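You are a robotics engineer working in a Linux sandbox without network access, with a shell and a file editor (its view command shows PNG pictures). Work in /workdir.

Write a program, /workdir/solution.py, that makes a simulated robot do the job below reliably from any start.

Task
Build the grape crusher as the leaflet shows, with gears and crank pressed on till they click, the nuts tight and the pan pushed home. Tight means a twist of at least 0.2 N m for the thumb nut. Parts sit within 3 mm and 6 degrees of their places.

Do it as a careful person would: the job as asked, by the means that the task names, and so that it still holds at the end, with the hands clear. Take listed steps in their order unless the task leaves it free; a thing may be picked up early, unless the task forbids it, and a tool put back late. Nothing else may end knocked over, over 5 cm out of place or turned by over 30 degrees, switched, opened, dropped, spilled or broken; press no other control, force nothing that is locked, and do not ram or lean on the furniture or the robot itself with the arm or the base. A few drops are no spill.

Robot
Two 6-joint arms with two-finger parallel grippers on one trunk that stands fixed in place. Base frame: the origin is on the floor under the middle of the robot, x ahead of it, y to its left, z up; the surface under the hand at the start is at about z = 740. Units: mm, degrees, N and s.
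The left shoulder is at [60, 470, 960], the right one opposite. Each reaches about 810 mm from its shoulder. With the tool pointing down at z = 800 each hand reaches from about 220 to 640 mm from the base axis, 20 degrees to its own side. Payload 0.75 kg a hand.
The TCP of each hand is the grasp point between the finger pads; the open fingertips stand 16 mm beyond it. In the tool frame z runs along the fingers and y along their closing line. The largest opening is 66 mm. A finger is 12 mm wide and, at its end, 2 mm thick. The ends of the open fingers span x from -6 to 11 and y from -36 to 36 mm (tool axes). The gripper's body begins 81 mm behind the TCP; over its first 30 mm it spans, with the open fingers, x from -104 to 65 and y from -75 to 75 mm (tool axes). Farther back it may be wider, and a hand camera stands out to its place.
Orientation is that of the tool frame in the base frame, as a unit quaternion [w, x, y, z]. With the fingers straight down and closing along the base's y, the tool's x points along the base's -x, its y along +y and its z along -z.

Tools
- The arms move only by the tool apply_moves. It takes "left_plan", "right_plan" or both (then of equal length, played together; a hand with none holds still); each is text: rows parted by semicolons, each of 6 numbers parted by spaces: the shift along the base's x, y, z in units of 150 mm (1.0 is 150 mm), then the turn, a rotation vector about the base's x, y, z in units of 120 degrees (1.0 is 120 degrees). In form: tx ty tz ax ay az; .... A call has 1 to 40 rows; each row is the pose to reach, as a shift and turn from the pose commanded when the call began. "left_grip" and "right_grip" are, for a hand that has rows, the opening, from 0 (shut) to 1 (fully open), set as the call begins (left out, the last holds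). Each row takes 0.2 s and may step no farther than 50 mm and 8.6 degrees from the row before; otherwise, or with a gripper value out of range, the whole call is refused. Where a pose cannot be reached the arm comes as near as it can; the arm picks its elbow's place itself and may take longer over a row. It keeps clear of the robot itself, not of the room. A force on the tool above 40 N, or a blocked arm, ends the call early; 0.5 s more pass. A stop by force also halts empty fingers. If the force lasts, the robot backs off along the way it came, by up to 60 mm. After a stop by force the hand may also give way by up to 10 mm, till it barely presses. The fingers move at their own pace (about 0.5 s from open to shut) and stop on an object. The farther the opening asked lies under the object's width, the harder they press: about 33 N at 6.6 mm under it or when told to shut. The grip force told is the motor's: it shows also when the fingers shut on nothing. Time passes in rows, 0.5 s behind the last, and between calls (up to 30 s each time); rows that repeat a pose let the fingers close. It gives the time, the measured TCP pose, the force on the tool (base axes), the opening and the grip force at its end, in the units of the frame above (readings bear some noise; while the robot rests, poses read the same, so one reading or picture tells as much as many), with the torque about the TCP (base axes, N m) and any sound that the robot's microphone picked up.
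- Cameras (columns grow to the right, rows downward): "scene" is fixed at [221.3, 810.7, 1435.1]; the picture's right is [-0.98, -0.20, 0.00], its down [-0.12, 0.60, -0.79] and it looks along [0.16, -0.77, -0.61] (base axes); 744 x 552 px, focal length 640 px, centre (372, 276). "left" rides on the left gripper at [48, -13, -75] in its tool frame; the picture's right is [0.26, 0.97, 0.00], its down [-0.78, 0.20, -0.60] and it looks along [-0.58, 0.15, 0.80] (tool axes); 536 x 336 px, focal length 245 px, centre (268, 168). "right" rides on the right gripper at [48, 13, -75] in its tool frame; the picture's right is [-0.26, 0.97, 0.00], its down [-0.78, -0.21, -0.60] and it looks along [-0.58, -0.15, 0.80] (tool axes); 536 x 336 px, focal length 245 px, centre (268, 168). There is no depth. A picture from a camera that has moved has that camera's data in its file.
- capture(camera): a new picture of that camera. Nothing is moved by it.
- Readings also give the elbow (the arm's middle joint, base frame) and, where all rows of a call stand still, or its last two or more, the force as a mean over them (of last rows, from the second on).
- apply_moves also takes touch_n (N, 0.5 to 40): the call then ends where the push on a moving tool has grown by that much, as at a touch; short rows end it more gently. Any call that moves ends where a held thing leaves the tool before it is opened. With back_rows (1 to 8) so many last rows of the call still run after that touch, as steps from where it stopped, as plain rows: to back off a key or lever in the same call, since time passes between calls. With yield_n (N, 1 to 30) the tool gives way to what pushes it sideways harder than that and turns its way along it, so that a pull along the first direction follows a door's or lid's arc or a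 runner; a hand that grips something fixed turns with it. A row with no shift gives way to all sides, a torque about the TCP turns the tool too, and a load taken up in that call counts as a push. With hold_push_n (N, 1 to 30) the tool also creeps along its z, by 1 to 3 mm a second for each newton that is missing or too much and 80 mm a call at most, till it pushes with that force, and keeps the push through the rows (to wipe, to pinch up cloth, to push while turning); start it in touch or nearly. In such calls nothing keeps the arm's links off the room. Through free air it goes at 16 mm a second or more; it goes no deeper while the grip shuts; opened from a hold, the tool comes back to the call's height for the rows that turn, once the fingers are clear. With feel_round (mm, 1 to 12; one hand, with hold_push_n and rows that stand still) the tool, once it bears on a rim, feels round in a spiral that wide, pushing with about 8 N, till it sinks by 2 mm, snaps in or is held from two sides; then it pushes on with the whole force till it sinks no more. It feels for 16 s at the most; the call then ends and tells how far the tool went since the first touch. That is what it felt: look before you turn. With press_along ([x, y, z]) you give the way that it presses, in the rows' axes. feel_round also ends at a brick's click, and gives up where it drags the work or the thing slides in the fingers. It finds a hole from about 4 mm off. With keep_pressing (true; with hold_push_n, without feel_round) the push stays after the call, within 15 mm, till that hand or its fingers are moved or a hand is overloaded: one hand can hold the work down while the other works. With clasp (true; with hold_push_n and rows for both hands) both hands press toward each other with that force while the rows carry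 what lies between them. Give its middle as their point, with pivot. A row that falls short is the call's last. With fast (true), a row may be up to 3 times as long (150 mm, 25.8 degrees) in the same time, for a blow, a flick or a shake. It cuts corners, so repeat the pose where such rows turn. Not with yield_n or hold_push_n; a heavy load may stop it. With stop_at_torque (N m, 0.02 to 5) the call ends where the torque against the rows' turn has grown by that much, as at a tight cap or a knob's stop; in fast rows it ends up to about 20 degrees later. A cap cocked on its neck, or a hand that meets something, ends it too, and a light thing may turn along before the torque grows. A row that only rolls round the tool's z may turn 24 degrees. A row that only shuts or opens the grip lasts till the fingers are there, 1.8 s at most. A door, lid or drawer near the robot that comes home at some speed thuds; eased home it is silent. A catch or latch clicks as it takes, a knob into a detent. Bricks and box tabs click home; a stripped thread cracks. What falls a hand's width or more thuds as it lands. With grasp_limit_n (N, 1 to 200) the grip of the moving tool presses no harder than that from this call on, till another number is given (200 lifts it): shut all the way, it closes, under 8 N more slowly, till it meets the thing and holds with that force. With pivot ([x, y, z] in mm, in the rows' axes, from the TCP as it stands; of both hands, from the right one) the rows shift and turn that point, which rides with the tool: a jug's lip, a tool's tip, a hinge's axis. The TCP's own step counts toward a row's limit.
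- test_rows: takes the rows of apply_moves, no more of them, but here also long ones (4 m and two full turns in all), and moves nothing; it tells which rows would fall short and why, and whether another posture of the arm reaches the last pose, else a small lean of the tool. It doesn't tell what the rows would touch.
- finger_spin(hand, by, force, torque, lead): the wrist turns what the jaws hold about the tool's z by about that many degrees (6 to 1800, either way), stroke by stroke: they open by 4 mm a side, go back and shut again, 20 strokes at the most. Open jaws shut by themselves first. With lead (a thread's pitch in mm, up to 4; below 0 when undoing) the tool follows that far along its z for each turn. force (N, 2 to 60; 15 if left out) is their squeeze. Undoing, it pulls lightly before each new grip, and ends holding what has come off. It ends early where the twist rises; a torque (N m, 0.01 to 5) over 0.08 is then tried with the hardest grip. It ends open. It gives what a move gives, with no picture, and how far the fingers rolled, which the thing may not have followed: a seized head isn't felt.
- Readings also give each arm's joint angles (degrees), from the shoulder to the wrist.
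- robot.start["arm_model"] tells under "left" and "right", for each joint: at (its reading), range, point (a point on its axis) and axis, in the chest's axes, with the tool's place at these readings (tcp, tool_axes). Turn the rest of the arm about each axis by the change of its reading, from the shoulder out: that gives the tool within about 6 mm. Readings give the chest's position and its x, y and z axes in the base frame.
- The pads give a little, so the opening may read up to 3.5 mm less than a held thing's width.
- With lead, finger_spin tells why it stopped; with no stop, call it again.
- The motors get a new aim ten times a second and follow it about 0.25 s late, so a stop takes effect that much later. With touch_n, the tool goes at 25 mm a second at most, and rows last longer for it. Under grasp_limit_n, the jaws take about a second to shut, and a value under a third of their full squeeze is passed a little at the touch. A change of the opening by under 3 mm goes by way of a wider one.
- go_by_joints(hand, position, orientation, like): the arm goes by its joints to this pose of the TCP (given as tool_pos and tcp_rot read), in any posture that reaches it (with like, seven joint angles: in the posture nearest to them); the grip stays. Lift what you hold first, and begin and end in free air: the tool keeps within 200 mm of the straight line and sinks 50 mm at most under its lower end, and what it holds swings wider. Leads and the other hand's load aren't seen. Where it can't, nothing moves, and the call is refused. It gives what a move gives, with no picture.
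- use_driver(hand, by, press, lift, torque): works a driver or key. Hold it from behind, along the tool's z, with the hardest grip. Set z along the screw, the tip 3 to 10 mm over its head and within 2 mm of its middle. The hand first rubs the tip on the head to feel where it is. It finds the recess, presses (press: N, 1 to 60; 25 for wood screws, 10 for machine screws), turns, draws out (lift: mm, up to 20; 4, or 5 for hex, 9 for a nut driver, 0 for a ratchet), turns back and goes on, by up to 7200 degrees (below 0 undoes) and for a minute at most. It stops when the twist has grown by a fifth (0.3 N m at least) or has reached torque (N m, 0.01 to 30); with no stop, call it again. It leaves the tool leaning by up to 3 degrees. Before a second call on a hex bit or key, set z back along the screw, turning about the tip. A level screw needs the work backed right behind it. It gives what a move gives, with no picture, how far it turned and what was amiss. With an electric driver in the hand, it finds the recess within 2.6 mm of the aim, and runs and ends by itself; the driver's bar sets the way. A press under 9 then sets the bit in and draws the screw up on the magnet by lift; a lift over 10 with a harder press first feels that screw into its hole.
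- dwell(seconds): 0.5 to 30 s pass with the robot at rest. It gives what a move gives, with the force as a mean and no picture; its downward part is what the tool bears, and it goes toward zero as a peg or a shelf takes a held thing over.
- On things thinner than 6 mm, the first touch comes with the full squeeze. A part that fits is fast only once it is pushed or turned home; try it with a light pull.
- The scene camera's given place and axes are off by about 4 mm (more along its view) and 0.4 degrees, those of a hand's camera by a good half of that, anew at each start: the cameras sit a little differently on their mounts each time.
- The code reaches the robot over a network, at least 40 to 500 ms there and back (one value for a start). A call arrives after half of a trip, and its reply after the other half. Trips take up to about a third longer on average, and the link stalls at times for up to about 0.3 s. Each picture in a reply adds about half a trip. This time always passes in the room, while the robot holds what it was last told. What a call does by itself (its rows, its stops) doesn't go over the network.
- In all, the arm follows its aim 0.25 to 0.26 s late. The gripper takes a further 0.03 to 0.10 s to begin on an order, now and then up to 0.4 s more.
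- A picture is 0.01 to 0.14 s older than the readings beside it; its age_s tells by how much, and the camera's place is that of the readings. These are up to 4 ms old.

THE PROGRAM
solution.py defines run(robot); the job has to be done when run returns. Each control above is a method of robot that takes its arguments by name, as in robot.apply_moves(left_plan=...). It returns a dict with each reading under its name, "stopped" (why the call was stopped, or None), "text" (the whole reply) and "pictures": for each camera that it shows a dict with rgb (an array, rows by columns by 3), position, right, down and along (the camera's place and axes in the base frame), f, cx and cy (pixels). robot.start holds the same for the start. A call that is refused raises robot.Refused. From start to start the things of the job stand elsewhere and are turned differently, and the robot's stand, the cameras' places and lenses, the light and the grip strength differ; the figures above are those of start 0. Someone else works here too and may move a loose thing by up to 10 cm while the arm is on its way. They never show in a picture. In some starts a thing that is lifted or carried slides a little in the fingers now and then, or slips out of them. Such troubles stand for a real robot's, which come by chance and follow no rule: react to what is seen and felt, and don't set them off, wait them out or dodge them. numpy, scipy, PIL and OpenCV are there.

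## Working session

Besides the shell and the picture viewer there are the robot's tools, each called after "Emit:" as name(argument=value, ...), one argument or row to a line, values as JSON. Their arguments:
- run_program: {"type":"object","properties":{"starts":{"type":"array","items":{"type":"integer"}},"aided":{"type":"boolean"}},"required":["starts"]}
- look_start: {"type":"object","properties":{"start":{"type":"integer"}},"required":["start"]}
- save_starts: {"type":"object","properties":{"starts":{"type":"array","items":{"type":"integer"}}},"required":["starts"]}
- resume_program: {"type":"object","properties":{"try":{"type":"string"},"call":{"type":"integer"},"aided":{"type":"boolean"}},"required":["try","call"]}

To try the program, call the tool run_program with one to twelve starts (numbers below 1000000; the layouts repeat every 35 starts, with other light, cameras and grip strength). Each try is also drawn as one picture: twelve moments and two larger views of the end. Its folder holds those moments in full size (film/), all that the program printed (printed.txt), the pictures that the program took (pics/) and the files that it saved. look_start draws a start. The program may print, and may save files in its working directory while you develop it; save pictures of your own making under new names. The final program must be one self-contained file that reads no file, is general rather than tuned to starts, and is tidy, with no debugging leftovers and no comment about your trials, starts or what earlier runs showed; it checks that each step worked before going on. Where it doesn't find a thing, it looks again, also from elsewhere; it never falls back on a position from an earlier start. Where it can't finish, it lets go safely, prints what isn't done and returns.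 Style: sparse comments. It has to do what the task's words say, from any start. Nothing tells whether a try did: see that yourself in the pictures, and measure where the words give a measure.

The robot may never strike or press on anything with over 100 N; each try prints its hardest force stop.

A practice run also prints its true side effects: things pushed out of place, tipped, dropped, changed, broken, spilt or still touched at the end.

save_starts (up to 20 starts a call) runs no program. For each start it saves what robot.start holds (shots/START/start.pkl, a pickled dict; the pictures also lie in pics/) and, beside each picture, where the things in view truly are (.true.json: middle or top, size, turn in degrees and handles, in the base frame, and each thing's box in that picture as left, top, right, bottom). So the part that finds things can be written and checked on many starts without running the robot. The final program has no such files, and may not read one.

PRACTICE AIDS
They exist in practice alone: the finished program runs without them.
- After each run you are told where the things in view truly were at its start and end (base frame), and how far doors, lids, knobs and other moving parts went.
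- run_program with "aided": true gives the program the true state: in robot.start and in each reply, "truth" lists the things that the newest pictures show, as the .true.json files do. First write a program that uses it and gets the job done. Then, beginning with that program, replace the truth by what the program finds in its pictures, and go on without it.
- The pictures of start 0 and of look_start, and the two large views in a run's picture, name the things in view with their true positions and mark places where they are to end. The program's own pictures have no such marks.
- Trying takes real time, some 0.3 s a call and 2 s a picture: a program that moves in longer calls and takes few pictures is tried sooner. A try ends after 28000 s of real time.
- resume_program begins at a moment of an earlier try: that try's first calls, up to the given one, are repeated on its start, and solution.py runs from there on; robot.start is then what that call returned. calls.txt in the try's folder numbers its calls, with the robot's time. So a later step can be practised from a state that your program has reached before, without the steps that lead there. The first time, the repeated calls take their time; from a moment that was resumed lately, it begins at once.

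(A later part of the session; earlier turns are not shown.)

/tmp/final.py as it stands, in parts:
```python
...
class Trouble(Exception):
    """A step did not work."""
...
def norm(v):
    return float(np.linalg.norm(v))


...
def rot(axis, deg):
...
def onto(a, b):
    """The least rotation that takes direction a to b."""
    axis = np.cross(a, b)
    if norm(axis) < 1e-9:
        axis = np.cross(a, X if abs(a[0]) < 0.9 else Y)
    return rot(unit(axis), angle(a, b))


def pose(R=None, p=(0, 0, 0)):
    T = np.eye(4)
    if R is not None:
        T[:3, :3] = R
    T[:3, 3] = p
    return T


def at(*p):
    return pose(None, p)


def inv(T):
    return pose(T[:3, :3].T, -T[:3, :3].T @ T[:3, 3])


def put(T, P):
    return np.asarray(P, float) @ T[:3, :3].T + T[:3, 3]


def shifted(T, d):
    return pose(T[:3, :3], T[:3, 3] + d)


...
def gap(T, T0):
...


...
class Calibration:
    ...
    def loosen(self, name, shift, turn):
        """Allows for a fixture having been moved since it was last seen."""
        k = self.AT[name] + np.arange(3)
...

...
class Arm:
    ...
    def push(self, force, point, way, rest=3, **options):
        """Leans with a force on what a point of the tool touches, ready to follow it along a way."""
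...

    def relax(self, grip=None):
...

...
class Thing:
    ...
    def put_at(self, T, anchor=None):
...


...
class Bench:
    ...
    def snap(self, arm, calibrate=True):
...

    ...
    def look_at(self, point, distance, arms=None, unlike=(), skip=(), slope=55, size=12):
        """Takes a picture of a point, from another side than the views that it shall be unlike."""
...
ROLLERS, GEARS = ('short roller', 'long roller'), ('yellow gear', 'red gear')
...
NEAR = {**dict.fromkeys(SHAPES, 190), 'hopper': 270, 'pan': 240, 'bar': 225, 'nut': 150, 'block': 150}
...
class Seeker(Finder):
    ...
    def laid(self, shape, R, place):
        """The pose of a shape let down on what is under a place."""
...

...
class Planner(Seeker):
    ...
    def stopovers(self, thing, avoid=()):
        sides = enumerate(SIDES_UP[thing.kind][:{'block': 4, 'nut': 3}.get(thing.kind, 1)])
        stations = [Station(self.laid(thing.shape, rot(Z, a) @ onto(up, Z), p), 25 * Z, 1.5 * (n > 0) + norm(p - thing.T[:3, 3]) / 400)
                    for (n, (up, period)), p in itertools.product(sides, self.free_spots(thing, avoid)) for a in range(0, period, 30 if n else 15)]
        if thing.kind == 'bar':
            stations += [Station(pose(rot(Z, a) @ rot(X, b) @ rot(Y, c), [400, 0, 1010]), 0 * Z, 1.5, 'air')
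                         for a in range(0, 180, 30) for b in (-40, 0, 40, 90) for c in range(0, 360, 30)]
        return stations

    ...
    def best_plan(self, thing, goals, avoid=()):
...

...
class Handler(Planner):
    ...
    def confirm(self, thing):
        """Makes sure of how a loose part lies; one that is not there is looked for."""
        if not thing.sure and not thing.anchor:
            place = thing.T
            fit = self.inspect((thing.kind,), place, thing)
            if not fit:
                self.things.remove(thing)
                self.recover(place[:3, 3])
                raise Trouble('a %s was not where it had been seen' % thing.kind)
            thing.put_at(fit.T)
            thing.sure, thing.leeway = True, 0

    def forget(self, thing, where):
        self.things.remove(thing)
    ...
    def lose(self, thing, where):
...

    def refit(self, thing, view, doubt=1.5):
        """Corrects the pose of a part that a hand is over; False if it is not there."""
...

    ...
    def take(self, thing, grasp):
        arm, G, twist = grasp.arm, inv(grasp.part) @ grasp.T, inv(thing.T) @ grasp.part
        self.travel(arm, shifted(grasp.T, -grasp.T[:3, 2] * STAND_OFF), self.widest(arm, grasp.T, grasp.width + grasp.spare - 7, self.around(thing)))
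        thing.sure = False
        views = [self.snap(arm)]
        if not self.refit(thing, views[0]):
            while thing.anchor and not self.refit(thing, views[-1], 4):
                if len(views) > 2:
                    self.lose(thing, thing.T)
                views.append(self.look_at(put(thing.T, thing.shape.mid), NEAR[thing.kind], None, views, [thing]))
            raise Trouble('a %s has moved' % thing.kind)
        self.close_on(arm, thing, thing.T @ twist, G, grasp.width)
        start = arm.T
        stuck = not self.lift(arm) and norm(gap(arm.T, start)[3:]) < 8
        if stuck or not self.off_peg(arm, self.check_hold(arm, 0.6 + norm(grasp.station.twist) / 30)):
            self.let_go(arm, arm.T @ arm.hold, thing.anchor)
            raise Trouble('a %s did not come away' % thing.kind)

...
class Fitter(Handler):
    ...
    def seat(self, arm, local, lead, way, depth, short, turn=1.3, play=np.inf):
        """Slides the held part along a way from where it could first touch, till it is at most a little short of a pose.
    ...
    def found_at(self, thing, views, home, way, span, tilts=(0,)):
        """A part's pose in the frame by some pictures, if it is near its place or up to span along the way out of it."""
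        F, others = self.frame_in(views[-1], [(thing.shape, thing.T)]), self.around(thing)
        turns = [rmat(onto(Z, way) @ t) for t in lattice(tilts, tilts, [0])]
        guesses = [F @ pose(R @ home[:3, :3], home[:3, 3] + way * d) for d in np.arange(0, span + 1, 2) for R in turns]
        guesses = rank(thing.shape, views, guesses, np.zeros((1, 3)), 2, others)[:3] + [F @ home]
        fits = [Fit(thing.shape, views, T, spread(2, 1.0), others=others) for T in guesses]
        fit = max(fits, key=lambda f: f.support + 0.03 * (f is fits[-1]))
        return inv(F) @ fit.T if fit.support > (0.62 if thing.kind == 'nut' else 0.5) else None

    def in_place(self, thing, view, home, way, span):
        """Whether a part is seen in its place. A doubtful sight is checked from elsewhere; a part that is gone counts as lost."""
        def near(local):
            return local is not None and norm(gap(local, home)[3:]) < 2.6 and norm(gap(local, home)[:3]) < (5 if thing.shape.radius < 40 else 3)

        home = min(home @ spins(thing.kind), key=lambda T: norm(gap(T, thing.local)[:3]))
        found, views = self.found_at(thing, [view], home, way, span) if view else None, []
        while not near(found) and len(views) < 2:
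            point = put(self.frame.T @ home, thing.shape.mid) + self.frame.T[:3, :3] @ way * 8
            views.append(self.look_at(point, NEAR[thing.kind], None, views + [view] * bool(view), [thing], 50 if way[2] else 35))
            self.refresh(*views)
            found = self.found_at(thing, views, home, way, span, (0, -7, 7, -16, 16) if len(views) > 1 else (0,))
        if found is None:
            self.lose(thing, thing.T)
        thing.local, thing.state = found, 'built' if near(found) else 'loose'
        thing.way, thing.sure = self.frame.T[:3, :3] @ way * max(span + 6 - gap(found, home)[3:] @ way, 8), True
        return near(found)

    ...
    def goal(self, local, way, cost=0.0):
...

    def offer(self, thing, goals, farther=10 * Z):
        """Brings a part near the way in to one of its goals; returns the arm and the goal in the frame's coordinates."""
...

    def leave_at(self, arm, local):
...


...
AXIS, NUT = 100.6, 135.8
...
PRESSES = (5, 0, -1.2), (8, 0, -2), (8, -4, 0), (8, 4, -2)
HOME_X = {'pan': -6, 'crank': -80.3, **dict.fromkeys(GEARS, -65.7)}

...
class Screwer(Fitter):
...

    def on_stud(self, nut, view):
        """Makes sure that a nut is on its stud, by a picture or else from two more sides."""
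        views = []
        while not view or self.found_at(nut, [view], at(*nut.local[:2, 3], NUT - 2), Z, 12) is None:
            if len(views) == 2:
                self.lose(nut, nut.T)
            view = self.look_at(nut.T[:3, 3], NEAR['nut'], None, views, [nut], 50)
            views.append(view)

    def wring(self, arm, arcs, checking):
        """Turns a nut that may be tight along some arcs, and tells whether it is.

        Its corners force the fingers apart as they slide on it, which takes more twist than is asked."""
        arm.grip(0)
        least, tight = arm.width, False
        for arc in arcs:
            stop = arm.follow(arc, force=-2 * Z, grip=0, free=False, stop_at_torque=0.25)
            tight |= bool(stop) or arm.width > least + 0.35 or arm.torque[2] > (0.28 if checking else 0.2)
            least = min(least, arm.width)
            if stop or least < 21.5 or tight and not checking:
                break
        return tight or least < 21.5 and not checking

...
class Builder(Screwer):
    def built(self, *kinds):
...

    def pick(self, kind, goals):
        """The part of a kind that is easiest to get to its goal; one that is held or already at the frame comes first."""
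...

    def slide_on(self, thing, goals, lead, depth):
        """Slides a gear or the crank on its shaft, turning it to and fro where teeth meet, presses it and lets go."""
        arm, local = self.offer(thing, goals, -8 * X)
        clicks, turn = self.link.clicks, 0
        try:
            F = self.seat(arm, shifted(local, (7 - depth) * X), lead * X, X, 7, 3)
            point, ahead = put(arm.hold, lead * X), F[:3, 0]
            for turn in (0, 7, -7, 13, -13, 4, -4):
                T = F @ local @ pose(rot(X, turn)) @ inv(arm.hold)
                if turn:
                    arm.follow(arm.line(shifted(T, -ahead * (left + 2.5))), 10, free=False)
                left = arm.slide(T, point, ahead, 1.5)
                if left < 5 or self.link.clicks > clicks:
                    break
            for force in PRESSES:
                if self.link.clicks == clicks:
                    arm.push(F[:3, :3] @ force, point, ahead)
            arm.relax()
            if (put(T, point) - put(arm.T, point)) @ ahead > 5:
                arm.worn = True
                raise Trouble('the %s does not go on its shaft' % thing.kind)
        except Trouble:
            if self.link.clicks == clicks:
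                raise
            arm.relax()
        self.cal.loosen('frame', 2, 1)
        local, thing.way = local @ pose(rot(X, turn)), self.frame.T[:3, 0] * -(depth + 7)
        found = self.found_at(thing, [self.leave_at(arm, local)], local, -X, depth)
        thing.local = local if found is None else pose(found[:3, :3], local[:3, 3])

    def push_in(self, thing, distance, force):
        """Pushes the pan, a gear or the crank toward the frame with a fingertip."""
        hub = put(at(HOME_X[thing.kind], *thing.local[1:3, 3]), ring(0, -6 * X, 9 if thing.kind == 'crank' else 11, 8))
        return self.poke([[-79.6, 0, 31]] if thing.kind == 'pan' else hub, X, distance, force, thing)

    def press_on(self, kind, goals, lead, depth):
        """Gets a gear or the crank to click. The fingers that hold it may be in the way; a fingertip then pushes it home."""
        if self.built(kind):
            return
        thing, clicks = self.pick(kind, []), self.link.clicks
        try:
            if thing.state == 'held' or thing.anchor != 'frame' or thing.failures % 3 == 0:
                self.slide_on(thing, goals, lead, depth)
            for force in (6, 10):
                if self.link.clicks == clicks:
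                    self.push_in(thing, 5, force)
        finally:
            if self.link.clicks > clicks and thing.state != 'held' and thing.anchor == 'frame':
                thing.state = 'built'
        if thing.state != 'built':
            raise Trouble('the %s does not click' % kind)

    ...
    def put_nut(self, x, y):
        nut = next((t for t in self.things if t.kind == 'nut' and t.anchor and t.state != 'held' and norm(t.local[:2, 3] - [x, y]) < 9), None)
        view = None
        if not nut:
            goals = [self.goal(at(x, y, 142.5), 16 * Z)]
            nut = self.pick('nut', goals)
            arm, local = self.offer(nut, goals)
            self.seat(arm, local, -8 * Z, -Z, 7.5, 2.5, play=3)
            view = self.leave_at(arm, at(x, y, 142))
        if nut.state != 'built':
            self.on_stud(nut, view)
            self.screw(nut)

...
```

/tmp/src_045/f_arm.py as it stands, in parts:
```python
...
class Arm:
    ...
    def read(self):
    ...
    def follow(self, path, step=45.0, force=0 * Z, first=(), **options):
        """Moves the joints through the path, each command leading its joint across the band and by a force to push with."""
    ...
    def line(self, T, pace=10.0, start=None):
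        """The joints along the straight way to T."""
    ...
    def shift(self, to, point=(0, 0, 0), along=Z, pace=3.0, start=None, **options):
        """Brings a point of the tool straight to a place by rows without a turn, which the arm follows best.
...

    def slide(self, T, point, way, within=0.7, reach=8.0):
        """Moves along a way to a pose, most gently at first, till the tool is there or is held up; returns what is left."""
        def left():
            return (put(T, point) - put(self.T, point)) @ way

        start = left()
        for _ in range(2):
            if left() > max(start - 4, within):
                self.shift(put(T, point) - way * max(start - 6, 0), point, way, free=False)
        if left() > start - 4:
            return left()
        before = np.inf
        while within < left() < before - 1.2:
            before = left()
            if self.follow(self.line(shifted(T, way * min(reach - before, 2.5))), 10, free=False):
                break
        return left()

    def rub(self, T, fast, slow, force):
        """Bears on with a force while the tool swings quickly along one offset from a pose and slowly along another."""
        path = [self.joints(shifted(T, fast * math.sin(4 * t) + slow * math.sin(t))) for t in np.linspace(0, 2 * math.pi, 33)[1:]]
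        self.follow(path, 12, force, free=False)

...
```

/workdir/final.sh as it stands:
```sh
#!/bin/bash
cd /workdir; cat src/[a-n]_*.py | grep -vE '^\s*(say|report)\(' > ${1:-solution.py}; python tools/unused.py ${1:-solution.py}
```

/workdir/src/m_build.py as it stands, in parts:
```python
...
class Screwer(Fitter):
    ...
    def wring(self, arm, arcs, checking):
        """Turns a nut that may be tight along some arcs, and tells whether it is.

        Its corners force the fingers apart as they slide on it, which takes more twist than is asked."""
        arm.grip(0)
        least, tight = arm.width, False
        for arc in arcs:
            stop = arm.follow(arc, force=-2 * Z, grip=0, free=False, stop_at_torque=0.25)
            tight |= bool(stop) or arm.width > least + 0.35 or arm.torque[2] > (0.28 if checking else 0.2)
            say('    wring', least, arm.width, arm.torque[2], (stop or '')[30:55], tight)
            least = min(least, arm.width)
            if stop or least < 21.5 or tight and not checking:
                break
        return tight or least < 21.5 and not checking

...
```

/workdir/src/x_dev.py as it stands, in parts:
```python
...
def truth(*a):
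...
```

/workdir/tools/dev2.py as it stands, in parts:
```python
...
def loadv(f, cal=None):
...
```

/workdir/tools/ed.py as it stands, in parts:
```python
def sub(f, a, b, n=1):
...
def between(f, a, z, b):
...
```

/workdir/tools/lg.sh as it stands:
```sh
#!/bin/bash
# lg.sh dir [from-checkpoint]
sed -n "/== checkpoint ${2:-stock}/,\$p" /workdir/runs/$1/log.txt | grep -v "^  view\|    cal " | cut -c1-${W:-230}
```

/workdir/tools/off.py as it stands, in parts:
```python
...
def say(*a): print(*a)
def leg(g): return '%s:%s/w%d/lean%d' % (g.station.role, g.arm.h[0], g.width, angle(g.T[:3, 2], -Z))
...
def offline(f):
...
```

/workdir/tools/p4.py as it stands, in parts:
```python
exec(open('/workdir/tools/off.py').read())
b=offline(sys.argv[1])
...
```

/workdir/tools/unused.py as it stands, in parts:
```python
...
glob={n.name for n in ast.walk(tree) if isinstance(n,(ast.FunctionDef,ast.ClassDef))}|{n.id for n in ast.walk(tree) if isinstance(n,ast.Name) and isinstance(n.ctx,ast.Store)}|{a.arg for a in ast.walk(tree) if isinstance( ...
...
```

```bash
cd /workdir && grep -h "found \(crank\|red gear\|yellow gear\)" runs/047_*/log.txt runs/045_*/log.txt | awk '{k=$2; s=($2=="crank")?$3:$4; a[k]=a[k]" "s} END{for(k in a) print k, a[k]}'; grep -n "found\|hold crank" runs/047_start160/log.txt | tail -8 | cut -c1-150; for d in runs/047_*; do echo "== $d"; grep -E "^    (turn|screwed|wring)" $d/log.txt | awk '/screwed/{print p3; print p2; print p1; print; next} /turn/{p3=p2; p2=p1; p1=$0}' | sed -E 's/tip \[[^]]*\] \[[^]]*\]//' | cut -c1-110 | tail -16; done 2>&1 | head -75
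```

```text
red  0.86 0.78 0.85 0.82 0.86 0.81 0.79 0.70 0.83 0.82 0.87 0.81 0.82 0.78 0.82 0.83 0.80 0.83 0.82 0.82 0.87 0.80 0.86 0.84 0.70 0.87 0.76 0.83 0.83 0.83 0.84 0.75 0.77 0.83 0.77
yellow  0.79 0.82 0.78 0.83 0.78 0.80 0.86 0.80 0.77 0.83 0.71 0.86 0.89 0.83 0.84 0.83 0.79 0.86 0.85 0.89 0.78 0.83 0.77 0.84 0.79 0.82 0.80 0.82 0.83 0.84 0.83 0.86 0.86 0.87 0.83 0.87
crank  0.85 0.79 0.76 0.81 0.86 0.86 0.84 0.80 0.74 0.82 0.77 0.78 0.78 0.82 0.73 0.82 0.84 0.81 0.74 0.74 0.61 0.50 0.83 0.84 0.70 0.83 0.75 0.84
708:    found nut 0.77 296 [ 1.16  0.44  1.27  0.01 -0.78 10.14]
714:    found nut 0.79 293 [ 1.05  0.8   0.52 -0.29  0.13  7.89]
722:    found nut 0.80 295 [ 0.97  0.55  0.1   0.06 -0.47  8.85]
730:    found nut 0.80 290 [ 0.76  0.39  0.21  0.09 -0.14  8.24]
738:    found nut 0.78 290 [ 1.13  0.59 -0.16  0.09 -0.24  7.07]
746:    found nut 0.77 293 [ 0.86  0.57  0.13 -0.08  0.1   5.64]
756:    found nut 0.75 298 [ 0.97  0.15  0.43  0.29 -0.52  5.94]
761:    found nut 0.75 270 [ 0.73  0.85  0.37 -0.62  0.89  1.49]
== runs/047_start140
    turn 135.85 w 23.40 by 82.50  [-0.09 -0.16  0.07]   t 1357.80
    turn 135.30 w 23.20 by 82.09  [-0.15  0.01  0.35] H  t 1370.30
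    turn 135.30 w 23.60 by 44.36  [-0.1  -0.04  0.32] H  t 1382.70
    screwed 2286.79
    turn 135.30 w 23.30 by 82.50  [0.05 0.13 0.04]  T[47, -81, 136] y134 t0 t 1663.20
    turn 135.30 w 25.00 by 82.09  [ 0.15 -0.01  0.31] H T[47, -81, 136] y62 t0 t 1674.90
    turn 135.30 w 23.60 by 23.63  [ 0.05 -0.07  0.03] H T[47, -81, 136] y62 t0 t 1685.00
    screwed 2352.66
    turn 136.10 w 22.90 by 81.26  [-0.06 -0.2   0.18]  T[-54, 79, 136] y165 t0 t 1981.20
    turn 136.10 w 24.50 by 14.10  [ 0.03 -0.04  0.25] H T[-54, 79, 136] y165 t0 t 1989.00
    turn 135.99 w 23.50 by 1.66  [-0.05  0.03 -0.22] H T[-54, 79, 136] y165 t0 t 1995.20
    screwed 2343.90
    turn 135.38 w 23.30 by 126.22  [0.34 0.08 0.03]  T[-54, -80, 136] y-42 t0 t 2253.60
    turn 135.38 w 24.60 by 126.22  [0.21 0.09 0.24] H T[-54, -80, 136] y-114 t0 t 2267.90
    turn 135.30 w 23.70 by 45.49  [0.01 0.14 0.06] H T[-54, -80, 136] y-117 t0 t 2281.40
    screwed 2315.92
== runs/047_start141
    turn 136.02 w 23.30 by 36.75  [-0.2  -0.18  0.15]   t 1346.10
    turn 135.30 w 24.80 by 14.89  [ 0.13 -0.02  0.14] H  t 1354.90
    turn 135.30 w 25.00 by 36.93  [-0.04 -0.11  0.1 ] H  t 1365.70
    screwed 2192.02
    turn 135.30 w 23.40 by 82.50  [ 0.24 -0.03  0.05]  T[43, -82, 136] y-89 t0 t 1619.10
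    turn 135.30 w 23.10 by 69.65  [-0.06 -0.02 -0.23] H T[43, -82, 136] y-166 t0 t 1629.80
    turn 135.30 w 18.50 by 44.36  [-0.04 -0.01  0.  ] H T[43, -83, 136] y-167 t0 t 1643.90
    screwed 2274.35
    turn 135.30 w 23.10 by 82.09  [-0.03  0.2   0.17]  T[-59, 77, 136] y-53 t0 t 1934.20
    turn 135.30 w 23.60 by 8.71  [ 0.16 -0.09  0.  ] H T[-59, 77, 136] y-66 t0 t 1941.60
    turn 135.30 w 24.70 by 44.36  [0.02 0.03 0.13] H T[-60, 77, 136] y-74 t0 t 1954.40
    screwed 2298.76
    turn 135.30 w 23.40 by 44.85  [-0.12  0.26  0.1 ]  T[-57, -83, 136] y-142 t0 t 2213.30
    turn 135.30 w 23.30 by 24.35  [-0.12  0.01 -0.15] H T[-57, -83, 136] y-167 t0 t 2221.50
    turn 135.52 w 23.10 by 44.21  [-0.04 -0.05  0.35] H T[-57, -83, 136] y174 t0 t 2232.10
    screwed 2235.15
== runs/047_start142
== runs/047_start144
    turn 135.35 w 23.30 by 36.93  [ 0.07 -0.15  0.13]  T[50, 80, 136] y10 t0 t 1194.20
    turn 135.35 w 25.20 by 36.93  [-0.13 -0.05  0.19] H T[50, 80, 136] y-14 t0 t 1202.50
    turn 135.30 w 24.20 by 36.56  [0.03 0.06 0.38] H T[50, 80, 136] y-26 t0 t 1212.20
    screwed 2304.58
    turn 135.89 w 23.30 by 82.50  [ 0.2  -0.04  0.03]   t 1497.90
    turn 135.30 w 24.70 by 82.50  [0.06 0.   0.12] H  t 1510.00
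    turn 135.30 w 24.10 by 45.19  [0.   0.01 0.01] H  t 1522.40
    screwed 2289.27
    turn 135.68 w 23.60 by 82.50  [ 0.05 -0.11 -0.02]  T[-50, 79, 136] y-124 t0 t 1802.60
    turn 135.68 w 24.90 by 14.10  [ 0.05 -0.01  0.24] H T[-50, 79, 136] y-124 t0 t 1810.20
    turn 135.45 w 23.10 by 43.94  [0.07 0.09 0.4 ] H T[-50, 79, 136] y-125 t0 t 1819.80
    screwed 2395.72
    turn 135.30 w 23.70 by 126.86  [0.12 0.   0.08]  T[-50, -81, 136] y-161 t0 t 2100.40
    turn 135.30 w 23.80 by 14.10  [ 0.09 -0.03 -0.12] H T[-50, -81, 136] y-162 t0 t 2109.30
    turn 135.30 w 23.20 by 11.53  [-0.05 -0.05 -0.2 ] H T[-50, -81, 136] y-162 t0 t 2117.50
    screwed 2322.28
== runs/047_start146
    turn 136.02 w 23.20 by 37.50  [-0.09 -0.21  0.03]  T[50, 80, 136] y54 t0 t 1297.70
    turn 135.30 w 24.00 by 36.93  [-0.02 -0.01  0.35] H T[50, 80, 136] y17 t0 t 1307.20
    turn 135.30 w 23.30 by 37.12  [0.   0.12 0.33] H T[50, 80, 136] y10 t0 t 1317.80
    screwed 2221.80
    turn 135.30 w 23.20 by 82.50  [0.17 0.1  0.2 ]  T[50, -81, 136] y130 t0 t 1600.60
    turn 135.30 w 24.50 by 14.10  [-0.03  0.03  0.38] H T[50, -81, 136] y121 t0 t 1608.60
    turn 135.30 w 24.40 by 44.77  [0.   0.1  0.11] H T[51, -81, 136] y111 t0 t 1618.60
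    screwed 2399.87
    turn 135.30 w 23.70 by 82.50  [ 0.07 -0.01  0.08]  T[-50, 79, 136] y-20 t0 t 1871.20
    turn 135.30 w 25.10 by 82.50  [-0.02 -0.1   0.33] H T[-50, 79, 136] y-95 t0 t 1882.10
    turn 135.30 w 25.20 by 44.77  [-0.07 -0.13  0.2 ] H T[-50, 79, 136] y-98 t0 t 1893.70
    screwed 2289.27
    turn 135.63 w 25.00 by 127.50  [0.18 0.09 0.07]  T[-50, -81, 136] y-22 t0 t 2123.00
    turn 135.63 w 24.20 by 126.22  [-0.03  0.07  0.4 ] H T[-50, -81, 136] y-125 t0 t 2136.30
    turn 135.30 w 24.80 by 44.21  [-0.06  0.03  0.39] H T[-50, -81, 136] y-126 t0 t 2149.30
    screwed 2336.43
== runs/047_start149
    turn 135.55 w 23.50 by 37.50  [ 0.04 -0.18  0.11]  T[45, 79, 136] y-42 t0 t 1500.40
    turn 135.55 w 24.70 by 36.37  [0.06 0.06 0.37] H T[45, 79, 136] y-78 t0 t 1509.40
    turn 135.30 w 23.40 by 36.56  [ 0.12 -0.03  0.54] H T[45, 79, 136] y-86 t0 t 1521.40
    screwed 2603.26
    turn 136.26 w 24.00 by 37.50  [0.16 0.09 0.05]  T[46, -81, 136] y135 t0 t 1952.60
```

```bash
cd /workdir && W=150 tools/lg.sh 047_start149 hopper | grep -v "^    turn\|wring" | head -70; grep -n "roller board" runs/047_start149/log.txt | awk '{print}' | grep -v "sup 0.[789]" | head; sed -n 1,60p src/g_room.py
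```

```text
== checkpoint hopper call 533 t 1012.70
  inspect ('nut',) [ 305.34 -187.51  748.05] -> nut [ 305.32 -187.49  746.66] [ 0.01 -0.    1.  ] 0.72 0.86 clue 1.00 
  best_plan nut loose [ 305.32 -187.49  746.66] 1.87 [('start:l/w25/l36', 'goal:l/w25/l36')] 
  close_on nut width 23.40 of 25.80 miss [-0.37  3.18 -2.36] 
  ! see_hold fails, width 0.10
TROUBLE nut1 a nut has gone astray
  regain done t 1050.30 
    frame now [532.78   0.82 740.  ] 0.11 2
  inspect ('nut',) [ 306.06 -188.92  747.59] -> nut [ 306.32 -187.31  747.3 ] [-0. -0.  1.] 0.70 0.85 clue 1.00 
  best_plan nut loose [ 306.32 -187.31  747.3 ] 3.77 [('start:l/w25/l36', 'goal:l/w25/l36')] 
  close_on nut width 23.70 of 25.80 miss [ 0.88 -1.31 -0.3 ] 
  best_plan nut held [ 306.73 -186.75  747.53] 0.14 [('start:l/w25/l34', 'goal:l/w25/l34')] 
    peck from [ 0.38  0.52 -0.15  0.31 -0.35 11.32] aside [-0.  0. -0.]
    peck to [ 1.13 -0.16  7.91] left 7.91 seen [ 0.04  0.24  0.1   1.15 -0.5   7.63] [ 2.8 -1.   0.3] T[46, 79, 151] y-54 t4
    peck from [ 0.45  0.94  0.03  0.01 -0.56 10.02] aside [-0.2  0.  -0. ]
    peck to [ 0.07 -0.58  0.78] left 0.78 seen [-0.6  -0.05  0.1   0.02 -0.24  0.49] [ 7.6 -4.8 -2.3] T[45, 79, 144] y-54 t3
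    found nut 0.84 202 [-0.69  0.28  0.05  0.18  0.6   7.64]
    stroke left 330.00 292.50 28 0
    found nut 0.89 277 [ 0.15 -0.56  0.21 -0.11  0.27  7.97]
    found nut 0.88 272 [ 0.15 -0.5  -0.25  0.37 -0.09  6.45]
    found nut 0.89 274 [ 0.28 -0.49 -0.69 -0.02  0.03  5.97]
    found nut 0.89 278 [ 0.27 -0.41 -0.29 -0.26  0.14  5.38]
    found nut 0.90 272 [ 0.17 -0.33 -0.43  0.03 -0.05  4.27]
    found nut 0.90 280 [ 0.13 -0.17  0.7  -0.6   0.21  4.18]
    found nut 0.90 273 [ 0.24 -0.47 -0.5   0.35 -0.2   2.51]
    found nut 0.89 274 [ 0.32 -0.53  0.48  0.08  0.02  1.75]
    found nut 0.89 277 [ 0.08 -0.51 -0.71  0.34 -0.02  1.46]
    screwed 2603.26
== checkpoint nut1 call 773 t 1527.10
    frame now [532.84   1.62 740.  ] 0.25 2
  inspect ('nut',) [ 701.78 -255.2   748.05] -> nut [ 702.18 -255.83  746.55] [0.01 0.   1.  ] 0.72 0.87 clue 1.00 
  best_plan nut loose [ 702.18 -255.83  746.55] 1.14 [('start:r/w25/l36', 'goal:r/w25/l36')] 
  close_on nut width 24.00 of 25.80 miss [-0.85 -0.53  0.27] 
    hold nut sup 0.88 size 190 change [ 0.53  2.7   0.52  0.22 -0.03  0.36] width 23.80
  best_plan nut held [ 701.8  -255.36  747.08] 0.13 [('start:r/w25/l33', 'goal:r/w25/l33')] 
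    peck from [-0.1   0.89  0.27  0.   -0.    9.63] aside [-0.  0. -0.]
    peck to [0.68 0.68 0.78] left 0.78 seen [-0.1   0.06  0.27  0.97  0.46  1.03] [ 8.4  3.8 -0.9] T[47, -82, 145] y146 t3
    found nut 0.86 209 [ 0.04 -0.13 -0.37 -0.13 -0.27  7.84]
    stroke right 67.50 30.00 28 0
    found nut 0.91 275 [ 0.26 -0.18 -0.47 -0.16 -0.45  8.45]
    found nut 0.91 277 [ 0.34 -0.2   0.37  0.19  0.01  7.1 ]
    found nut 0.91 273 [ 0.51 -0.39 -0.55 -0.45 -0.57  4.48]
    found nut 0.91 275 [ 0.16 -0.51  0.24  0.28  0.21  5.46]
    found nut 0.90 280 [ 0.09 -0.47  0.95  0.04 -0.12  4.91]
    frame [0. 0. 0. 0. 0. 0.]
    frame [0. 0. 0. 0. 0. 0.]
    found nut 0.91 274 [ 0.36 -0.59  0.46  0.3   0.23  2.21]
    found nut 0.91 274 [ 0.34 -0.5  -0.51 -0.07  0.13  2.46]
    found nut 0.90 275 [ 0.25 -0.71 -0.29  0.07 -0.05  1.78]
    found nut 0.90 269 [ 0.32 -0.52  0.39  0.08  0.07  1.75]
    screwed 2549.34
== checkpoint nut2 call 978 t 1977.80
    frame now [533.29   0.52 740.  ] -0.04 2
  inspect ('nut',) [ 320.19 -375.02  746.68] -> nut [ 320.45 -375.05  746.94] [0.02 0.01 1.  ] 0.70 0.85 clue 1.00 
  best_plan nut loose [ 320.45 -375.05  746.94] 7.03 [('start:r/w25/l44', 'goal:r/w25/l45')] 
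  close_on nut width 23.60 of 25.80 miss [-1.08 -0.58 -0.24] 
  best_plan nut held [ 320.41 -375.32  747.14] 3.97 [('start:r/w25/l44', 'goal:r/w25/l45')] 
    peck from [-0.52  0.32 -0.3  -0.33 -0.04 11.05] aside [-0.  0. -0.]
    peck to [0.54 2.5  7.74] left 7.74 seen [-0.44  0.22 -0.09  0.93  2.46  7.47] [-4.8 -8.7 -0.5] T[-52, 81, 150] y84 t0
    peck from [-0.76  0.37 -0.2  -0.51 -0.31  7.  ] aside [-0.  0. -0.]
    peck to [1.32 1.   7.66] left 7.66 seen [-0.34 -0.75  0.05  0.37  1.05  8.12] [5.1 8.3 3.5] T[-52, 80, 150] y84 t1
    peck from [ 0.13 -0.16 -0.31  0.37 -0.07 11.06] aside [-0.  0. -0.]
    peck to [1.86 0.55 7.76] left 7.76 seen [ 0.26 -0.82  0.05  2.8   0.66  7.4 ] [1.4 5.1 6.8] T[-50, 80, 150] y84 t1
    peck from [-0.82  0.36  0.09 -0.4   0.11 10.02] aside [-0.  0. -0.]
    peck to [-0.02  1.36  7.35] left 7.35 seen [-0.84  0.24  0.07  0.12  1.35  7.3 ] [3.1 4.9 0.2] T[-53, 80, 150] y84 t0
    peck from [-0.72  0.36 -0.24 -0.17  0.32  9.59] aside [-0.  0. -0.]
    peck to [0.97 1.04 7.48] left 7.48 seen [-0.33 -0.48 -0.17  0.35  1.32  7.71] [4.  7.3 2.4] T[-52, 80, 150] y84 t1
    peck from [-0.82  0.68 -0.35 -0.54 -0.6   8.84] aside [-0.  -0.2 -0. ]
    peck to [-1.12  0.42  6.6 ] left 6.60 seen [-0.61  0.08  0.32 -0.68  0.41  6.26] [1.1 4.5 5.4] T[-54, 79, 149] y84 t0
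    peck from [-0.42  0.17 -0.12 -0.15  0.04 11.62] aside [-0.  -0.2 -0. ]


# ---------------------------------------------------------------- the work place

def hand_shapes(h):
    blade = FINGER.solids[0].copy()
    blade[:4] = [(x, y, 16) for x in (9.5, -4) for y in (0, 2)]
    body = [box(-18, 18, -75, 75, -98, -73), box(-36, 26, -28, 28, -130, -79), box(-36, 36, -36, 36, -235, -125),
            prism([(-104, -88), (-62, -100), (-20, -115), (-20, -140), (-108, -122)], 1, -23, 23),
            put(nominal_mount(h), box(-9, 9, -9, 9, -19, -1))]
    return Shape([blade] + FINGER.solids[1:], 3), Shape(body, 7)


HANDS = {h: hand_shapes(h) for h in SIDE}
TRUNK = Shape([box(-300, 195, -610, 610, 740, 858)] + [cyl(2, shoulder(h) * [1, 1, 0], r, 840, z, 12) for h in SIDE for r, z in ((115, 860), (88, 1030))], 60)
WALL, EDGE = -645.0, -250.0  # the room's wall and the table's near edge, from the frame
PARKED = np.array([-12, -42, 130, 0, 85, 0.0])
ON_BOARDS = {'short roller': ('roller board', at(0, 0, 36)), 'long roller': ('roller board', at(0, -70, 36)),
             'yellow gear': ('roller board', at(42.5, -136.1, 55.3)), 'red gear': ('roller board', at(42.5, -200.1, 55.3)),
             'crank': ('hopper board', at(12.6, 0, 80.5))}


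class Thing:
    """Something on the table; its pose is kept relative to a fixture if it has an anchor."""

    def __init__(self, cal, kind, shape, local, anchor=None, state='fixed'):
        self.cal, self.kind, self.shape, self.local, self.anchor, self.state = cal, kind, shape, local, anchor, state
        self.way, self.sure, self.leeway, self.failures, self.turned = 25 * Z, False, 0, 0, 0

    @property
    def T(self):
        return self.cal.fixture(self.anchor) @ self.local if self.anchor else self.local

    def put_at(self, T, anchor=None):
        self.anchor, self.local = anchor, inv(self.cal.fixture(anchor)) @ T if anchor else T


def leaning(azimuth, tilt, roll):
    """The tool's axes when it points down, tilted toward an azimuth."""
    return rot(rot(Z, azimuth) @ -Y, tilt) @ rot(Z, azimuth + roll) @ DOWN


class Bench:
    """What stands where, and how the hands get about and look."""

    def __init__(self, robot):
        self.link, self.cal, self.things, self.wall = Link(robot), Calibration(), [], -600.0
        self.frame, self.views, self.models, self.wood = None, [], {}, {}
        self.lost_at, self.vain_searches, self.shunned = np.array([450, 0, TABLE]), 0, []
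        self.stocked = self.bumped = self.shaken = False
        self.arms = self.link.arms = {h: Arm(self.link, h, self.cal) for h in SIDE}

    def add(self, kind, shape, local, anchor=None, state='fixed'):
        self.things.append(Thing(self.cal, kind, shape, local, anchor, state))
        return self.things[-1]

    def around(self, *skip):
        return [(t.shape, t.T) for t in self.things if t.state != 'held' and t not in skip]

    def ground(self, P):
```

```bash
cd /workdir && cat > /tmp/e22.py <<'E'
import re,glob
for d in sorted(glob.glob('/workdir/runs/047_*')):
    rows=[];w=[];last=None
    for l in open(d+'/log.txt'):
        if l.startswith('    wring'):
            p=l.split(); w.append('%s>%s/%s%s'%(p[1][:4],p[2][:4],p[3],'S' if len(p)>5 else ''))
        elif l.startswith('    turn'):
            m=re.search(r'\] y(-?\d+) ',l); y=int(m.group(1)) if m else None
            by=float(re.search(r'by (\S+)',l).group(1)); dy=(last-y+180)%360-180 if None not in(y,last) else '?'
            if w: rows.append('%s by%d d%s [%s]'%('H' if ' H ' in l else '-',by,dy,' '.join(w)))
            w=[];last=y
        elif l.startswith('    screwed'):
            hs=[i for i,r in enumerate(rows) if r[0]=='H']
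            print(d[-3:],len(rows),' | '.join(r if r[0]=='H' else r.split('[')[0] for r in rows[hs[0]:])); rows=[]
E
python /tmp/e22.py
```

```text
140 3 H by82 d? [24.4>24.1/0.16 24.1>23.2/0.35] | H by44 d? [24.2>24.8/0.26 24.2>24.0/0.02 24.0>23.6/0.32]
140 4 H by82 d72 [23.8>23.5/0.06 23.5>25.0/0.31] | H by23 d0 [24.7>23.6/-0.01 23.6>23.6/0.03S]
140 5 H by14 d0 [23.3>24.5/0.25] | H by1 d0 [23.4>23.5/-0.22S]
140 3 H by126 d72 [24.4>24.4/0.05 24.4>24.6/0.24] | H by45 d3 [25.0>23.3/0.19 23.3>24.3/0.44 23.3>23.7/0.06]
141 5 H by14 d? [24.3>24.8/0.14] | H by36 d? [23.6>23.8/0.20 23.6>25.1/0.22 23.6>25.0/0.10]
141 3 H by69 d77 [24.0>23.1/0.11 23.1>23.1/-0.23S] | H by44 d1 [25.0>24.0/-0.02 24.0>23.5/0.37 23.5>18.5/0.00]
141 4 H by8 d13 [24.2>23.6/0.00S] | H by44 d8 [23.9>23.4/0.47 23.4>24.8/0.32 23.4>24.7/0.13]
141 4 H by83 d92 [24.2>24.1/0.08 24.1>23.2/-0.08S] | - by44 d52  | H by24 d25 [23.3>23.3/0.08 23.3>23.3/-0.15S] | H by44 d19 [24.9>24.9/0.25 24.9>24.4/0.05 24.4>23.1/0.35]
144 7 H by36 d24 [24.4>24.4/0.13 24.4>25.2/0.19] | H by36 d12 [24.7>23.1/0.27 23.1>23.6/0.44 23.1>24.2/0.38]
144 3 H by82 d? [24.0>23.7/0.15 23.7>24.7/0.12] | H by45 d? [24.0>24.0/0.32 24.0>25.0/0.24 24.0>24.1/0.01]
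144 5 H by14 d0 [23.1>24.9/0.24] | H by43 d1 [23.7>25.1/0.29 23.7>24.6/0.07 23.7>23.1/0.40]
144 4 H by14 d1 [24.5>23.8/-0.12S] | H by11 d0 [24.6>23.2/-0.20S]
146 5 H by36 d37 [23.9>23.9/0.08 23.9>24.0/0.35] | H by37 d7 [24.9>24.3/0.18 24.3>23.2/0.30 23.2>23.3/0.33]
146 5 H by14 d9 [24.1>24.5/0.38] | H by44 d10 [23.2>23.8/0.44 23.2>24.5/0.30 23.2>24.4/0.11]
146 3 H by82 d75 [24.2>23.9/0.11 23.9>25.1/0.33] | H by44 d3 [24.7>23.8/0.07 23.8>23.8/0.39 23.8>25.2/0.20]
146 3 H by126 d103 [24.6>24.6/0.10 24.6>24.2/0.40] | H by44 d1 [24.7>24.6/0.15 24.6>23.2/0.52 23.2>24.8/0.39]
149 14 H by36 d36 [24.6>24.6/0.20 24.6>24.7/0.37] | H by36 d8 [24.6>24.4/0.10 24.4>23.3/0.34 23.3>23.4/0.54]
149 13 H by14 d13 [23.3>23.3/0.44] | H by36 d13 [24.4>23.4/0.31 23.4>23.5/0.59 23.4>24.5/0.42]
149 5 H by14 d13 [23.4>23.3/0.31] | H by43 d18 [24.6>23.0/0.17 23.0>23.3/0.50 23.0>24.4/0.44]
149 5 H by13 d? [24.8>24.8/-0.21S] | H by44 d? [23.2>23.3/0.57 23.2>24.9/0.44 23.2>24.6/0.18]
151 10 H by21 d9 [24.1>23.1/0.35] | H by36 d4 [24.8>23.3/0.07 23.3>24.0/0.42 23.3>24.8/0.37]
151 13 H by36 d34 [24.0>24.0/0.14 24.0>24.7/0.30] | H by25 d2 [24.7>24.0/-0.02 24.0>23.4/-0.42S]
151 4 H by22 d23 [23.8>23.8/0.22] | H by43 d23 [24.8>23.5/0.14 23.5>23.1/0.38 23.1>23.4/0.37]
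151 4 H by21 d? [24.9>25.0/0.31] | H by13 d? [23.5>23.2/0.02S]
154 10 H by78 d22 [24.5>23.1/0.13 23.1>23.1/0.26] | H by27 d-6 [24.8>24.8/0.11 24.8>23.2/0.11 23.2>23.3/-0.37S]
154 4 H by36 d42 [23.9>23.6/0.14 23.6>23.6/0.35] | H by36 d1 [24.4>24.7/0.18 24.4>23.6/-0.05 23.6>23.2/0.41]
154 3 H by14 d? [24.0>24.0/0.22] | H by43 d? [23.8>23.1/0.34 23.1>23.8/0.38 23.1>25.1/0.20]
154 3 H by14 d16 [24.1>24.1/0.22] | H by14 d7 [23.7>23.4/-0.02S]
160 5 H by36 d33 [24.2>24.0/0.15 24.0>24.9/0.36] | H by36 d10 [25.0>24.0/0.01 24.0>23.5/0.37 23.5>23.3/0.48]
160 5 H by36 d44 [23.9>23.2/0.15 23.2>23.2/0.24] | H by36 d1 [24.1>24.9/0.17 24.1>23.7/-0.03 23.7>23.3/0.42]
160 3 H by14 d15 [24.3>24.0/0.24] | H by43 d19 [24.1>23.2/0.24 23.2>23.6/0.54 23.2>24.9/0.29]
160 3 H by13 d15 [24.0>24.0/0.02S] | H by13 d6 [23.9>23.1/-0.07S]
174 12 H by36 d38 [24.8>24.5/0.11 24.5>24.9/0.16] | - by36 d11  | H by14 d0 [24.5>24.9/0.15] | H by35 d1 [24.6>25.2/0.21 24.6>23.8/-0.03 23.8>23.5/0.78]
174 4 H by82 d51 [24.8>24.8/0.06 24.8>23.4/0.31] | H by44 d5 [24.3>25.2/0.14 24.3>23.8/0.07 23.8>23.4/0.04S]
174 3 H by82 d43 [24.3>23.8/0.16 23.8>23.5/0.43] | H by43 d1 [24.7>25.3/0.17 24.7>23.8/0.02 23.8>24.5/0.31]
174 3 H by80 d68 [23.6>23.6/0.09 23.6>24.4/0.34] | H by44 d1 [25.1>24.8/0.07 24.8>23.4/0.33 23.4>25.0/0.25]
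188 5 H by14 d15 [24.3>24.2/0.21] | H by36 d14 [24.1>23.3/0.26 23.3>24.4/0.30 23.3>24.9/0.26]
188 3 H by82 d? [24.3>24.3/0.19 24.3>24.9/0.25] | H by44 d? [25.3>24.3/0.03 24.3>23.5/0.39 23.5>24.6/0.24]
188 3 H by14 d11 [24.2>24.0/0.24] | H by12 d7 [23.4>23.5/-0.04S]
188 4 H by8 d0 [24.0>24.0/-0.08S] | H by8 d0 [24.2>23.8/0.05S]
```

```bash
cd /workdir && rm -rf /tmp/src_047 && cp -r src /tmp/src_047 && python - <<'E'
exec(open('/workdir/tools/ed.py').read())
sub('m_build',"free=False, stop_at_torque=0.25)","free=False, stop_at_torque=0.5 if checking else 0.25)")
between('f_arm',"    def slide(self","    def rub(self",'''    def slide(self, T, point, way, within=0.7):
        """Moves along a way to a pose, most gently at first, till the tool is there or is held up; returns what is left."""
        start = self.short_of(T, point, way)
        for _ in range(2):
            if self.short_of(T, point, way) > max(start - 4, within):
                self.shift(put(T, point) - way * max(start - 6, 0), point, way, free=False)
        left = self.short_of(T, point, way)
        return left if left > start - 4 else self.thrust(T, point, way, within)

    def thrust(self, T, point, way, within, reach=8.0):
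        """Moves along a way to a pose for as long as it gains, commanding up to reach mm ahead; returns what is left."""
        before = np.inf
        while within < self.short_of(T, point, way) < before - 1.2:
            before = self.short_of(T, point, way)
            if self.follow(self.line(shifted(T, way * min(reach - before, 2.5))), 10, free=False):
                break
        return self.short_of(T, point, way)

    def short_of(self, T, point, way):
        return (put(T, point) - put(self.T, point)) @ way

''')
E
cat tools/ed.py; sed -n '/def slide(self/,/def lead/p' src/f_arm.py; grep -n "\.slide(" src/*.py
```

```text
def sub(f, a, b, n=1):
    f = '/workdir/src/' + f + '.py'; s = open(f).read()
    assert a in s, (f, a)
    open(f, 'w').write(s.replace(a, b, n))
def between(f, a, z, b):
    f = '/workdir/src/' + f + '.py'; s = open(f).read(); i = s.index(a); j = s.index(z, i) if z else len(s)
    open(f, 'w').write(s[:i] + b + s[j:])
    def slide(self, T, point, way, within=0.7):
        """Moves along a way to a pose, most gently at first, till the tool is there or is held up; returns what is left."""
        start = self.short_of(T, point, way)
        for _ in range(2):
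            if self.short_of(T, point, way) > max(start - 4, within):
                self.shift(put(T, point) - way * max(start - 6, 0), point, way, free=False)
        left = self.short_of(T, point, way)
        return left if left > start - 4 else self.thrust(T, point, way, within)

    def thrust(self, T, point, way, within, reach=8.0):
        """Moves along a way to a pose for as long as it gains, commanding up to reach mm ahead; returns what is left."""
        before = np.inf
        while within < self.short_of(T, point, way) < before - 1.2:
            before = self.short_of(T, point, way)
            if self.follow(self.line(shifted(T, way * min(reach - before, 2.5))), 10, free=False):
                break
        return self.short_of(T, point, way)

    def short_of(self, T, point, way):
        return (put(T, point) - put(self.T, point)) @ way

    def rub(self, T, fast, slow, force):
        """Bears on with a force while the tool swings quickly along one offset from a pose and slowly along another."""
        path = [self.joints(shifted(T, fast * math.sin(4 * t) + slow * math.sin(t))) for t in np.linspace(0, 2 * math.pi, 33)[1:]]
        self.follow(path, 12, force, free=False)

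    def lead(self, q, force, point=TIP):
src/l_fit.py:69:            left = arm.slide(T, point, ahead, within)
src/l_fit.py:74:                left = arm.slide(shifted(T, ahead * (rest @ ahead) - rest), point, ahead, within) if rest @ ahead < left - 1.5 else rest @ ahead
src/l_fit.py:135:        arm.slide(shifted(T, way * 2), tip, way)
src/m_build.py:208:                left = arm.slide(T, point, ahead, 1.5)
src/t10.py:19:        left = arm.slide(goal - Z * 14, point, -Z, 2.5)
```

```bash
cd /workdir && python - <<'E'
exec(open('/workdir/tools/ed.py').read())
between('m_build',"    def on_stud(self","    def wring(self","")
sub('m_build',"            self.on_stud(nut, view)\n","            self.spy(nut, view, at(x, y, NUT - 2), Z, 12)\n")
sub('l_fit',"    def in_place(self",'''    def spy(self, thing, view, home, way, span):
        """A part's pose in the frame, by a picture or else from two more sides; one that is not seen counts as lost."""
        views = []
        while (found := self.found_at(thing, [view], home, way, span) if view else None) is None:
            if len(views) == 2:
                self.lose(thing, thing.T)
            view = self.look_at(thing.T[:3, 3], NEAR[thing.kind], None, views, [thing], 50 if way[2] else 35)
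            views.append(view)
        return found

    def in_place(self''')
sub('l_fit',"(0.62 if thing.kind == 'nut' else 0.5)","(0.62 if thing.kind in ('nut', 'crank', *GEARS) else 0.5)")
sub('m_build',"HOME_X = {","TURNS = 0, 7, -7, 13, -13, 4, -4, 10, -10, 16, 2, -2\nHOME_X = {")
between('m_build',"    def slide_on(self","    def push_in(self",'''    def slide_on(self, thing, goals, lead, depth):
        """Slides a gear or the crank on its shaft, turning it to and fro where teeth meet, presses it, lets go and takes a picture."""
        arm, local = self.offer(thing, goals, -8 * X)
        clicks, turn = self.link.clicks, 0

        def pending():
            return self.link.clicks == clicks and arm.width > arm.span - 8

        try:
            F = self.seat(arm, shifted(local, (7 - depth) * X), lead * X, X, 7, 3)
            point, ahead, left = put(arm.hold, lead * X), F[:3, 0], depth
            for degrees in TURNS:
                if left < 5 or not pending():
                    break
                turn, T = degrees, F @ local @ pose(rot(X, degrees)) @ inv(arm.hold)
                if turn:
                    arm.follow(arm.line(shifted(T, -ahead * min(left + 2.5, depth - 5))), 10, free=False)
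                left = arm.thrust(T, point, ahead, 1.5, 7) if pending() else left
                say('    slide', turn, float(left), arm.force, truth(self, thing.kind))
            for force in PRESSES:
                if pending():
                    arm.push(F[:3, :3] @ force, point, ahead)
                    say('    push', force, gap(inv(F) @ arm.T @ arm.hold, local), arm.force, self.link.clicks - clicks)
            arm.relax()
            if pending() and arm.short_of(T, point, ahead) > 5:
                arm.worn = True
                raise Trouble('the %s does not go on its shaft' % thing.kind)
        except Trouble:
            if self.link.clicks == clicks:
                raise
            arm.relax()
        self.cal.loosen('frame', 2, 1)
        local, thing.way = local @ pose(rot(X, turn)), self.frame.T[:3, 0] * -(depth + 7)
        view = self.leave_at(arm, local)
        found = self.found_at(thing, [view], local, -X, depth)
        thing.local = local if found is None else pose(found[:3, :3], local[:3, 3])
        return view

''')
between('m_build',"        thing, clicks = self.pick(kind, [])","        if thing.state != 'built':\n            raise Trouble('the %s does not click'",'''        thing, clicks, view = self.pick(kind, []), self.link.clicks, None
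        try:
            if thing.state == 'held' or thing.anchor != 'frame' or thing.failures % 3 == 0:
                view = self.slide_on(thing, goals, lead, depth)
            for force in (6, 10):
                if self.link.clicks == clicks:
                    home = pose(thing.local[:3, :3], [HOME_X[kind], *thing.local[1:3, 3]])
                    found = self.spy(thing, view, home, -X, depth)
                    out = max(home[0, 3] - found[0, 3], 0)
                    thing.local = pose(found[:3, :3], home[:3, 3] - out * X)
                    view = self.snap(self.push_in(thing, out + 4, force))
        finally:
            if self.link.clicks > clicks and thing.state != 'held' and thing.anchor == 'frame':
                thing.state, thing.local[0, 3] = 'built', HOME_X[kind]
''')
sub('g_room',"self.failures, self.turned = 25 * Z, False, 0, 0, 0","self.failures, self.turned, self.stays = 25 * Z, False, 0, 0, 0, 0")
sub('k_hand',"            thing.sure, thing.leeway = True, 0\n","            thing.sure, thing.leeway = True, 0\n            thing.stays = thing.stays + 1 if norm(gap(fit.T, place)[3:]) < 3 else 0\n")
sub('k_hand',"        if not self.refit(thing, views[0]):\n","        if not self.refit(thing, views[0]) and thing.stays < 2:\n")
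sub('k_hand',"            raise Trouble('a %s has moved' % thing.kind)\n","            raise Trouble('a %s has moved' % thing.kind)\n        thing.stays = 0\n")
sub('j_plan',"{'block': 4, 'nut': 3}.get(thing.kind, 1)","{'block': 4, 'nut': 3, **dict.fromkeys(GEARS, 2)}.get(thing.kind, 1)")
E
./final.sh /tmp/final.py; python /tmp/undef.py /tmp/final.py; grep -n "^NEAR\|def spy\|def thrust\|def short_of\|stays" /tmp/final.py; grep -n "def shifted" -A4 /tmp/final.py; grep -n "^def pose" -A5 /tmp/final.py
cat > /tmp/e23.py <<'E'
exec(open('/workdir/tools/off.py').read())
import time
d='/workdir/runs/047_start142'
b=offline(d+'/ck_yellow.pkl')
v=loadv(sorted(glob.glob(d+'/v*.pkl'))[-1])
gear=next(t for t in b.things if t.kind=='red gear')
T=next(T for k,s,T in v.rec['things'] if k=='red gear')
phases = [15 - math.degrees(math.atan2(t.local[2, 1], t.local[1, 1])) for t in b.built(*GEARS)]
goals=[b.goal(pose(rot(X, a), [-65.7, -21, AXIS]), -(37.2) * X) for a in phases]
def show(tag):
    t=time.time(); legs,p=b.best_plan(gear,goals); print(tag,p,[(leg(a),leg(c)) for a,c in legs or []], time.time()-t)
show('board')
gear.put_at(T); gear.way=25*Z; show('table')
gear.put_at(b.laid(gear.shape, onto(-X,Z), np.array([320,-200,750.]))); show('flat')
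E
timeout 100 python /tmp/e23.py
```

```text
unused def run
2610 lines; longest 181
Builder []
 attr/method clash set()
Arm []
 attr/method clash set()
dups []
945:    def thrust(self, T, point, way, within, reach=8.0):
954:    def short_of(self, T, point, way):
1006:        self.way, self.sure, self.leeway, self.failures, self.turned, self.stays = 25 * Z, False, 0, 0, 0, 0
1371:NEAR = {**dict.fromkeys(SHAPES, 190), 'hopper': 270, 'pan': 240, 'bar': 225, 'nut': 150, 'block': 150}
1835:            thing.stays = thing.stays + 1 if norm(gap(fit.T, place)[3:]) < 3 else 0
1866:        if not self.refit(thing, views[0]) and thing.stays < 2:
1872:        thing.stays = 0
2221:    def spy(self, thing, view, home, way, span):
79:def shifted(T, d):
80-    return pose(T[:3, :3], T[:3, 3] + d)
81-
82-
83-def moved(T, d):
59:def pose(R=None, p=(0, 0, 0)):
60-    T = np.eye(4)
61-    if R is not None:
62-        T[:3, :3] = R
63-    T[:3, 3] = p
64-    return T
board 4.1730804443359375 [('start:r/w45/lean48', 'goal:r/w45/lean67')] 0.17482614517211914
table 10.524640083312988 [('start:l/w45/lean25', 'table:l/w45/lean0'), ('table:r/w45/lean20', 'goal:r/w45/lean67')] 1.8580899238586426
flat 12.183390617370605 [('start:r/w45/lean40', 'table:r/w45/lean50'), ('table:r/w45/lean20', 'goal:r/w45/lean67')] 6.512696743011475
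```

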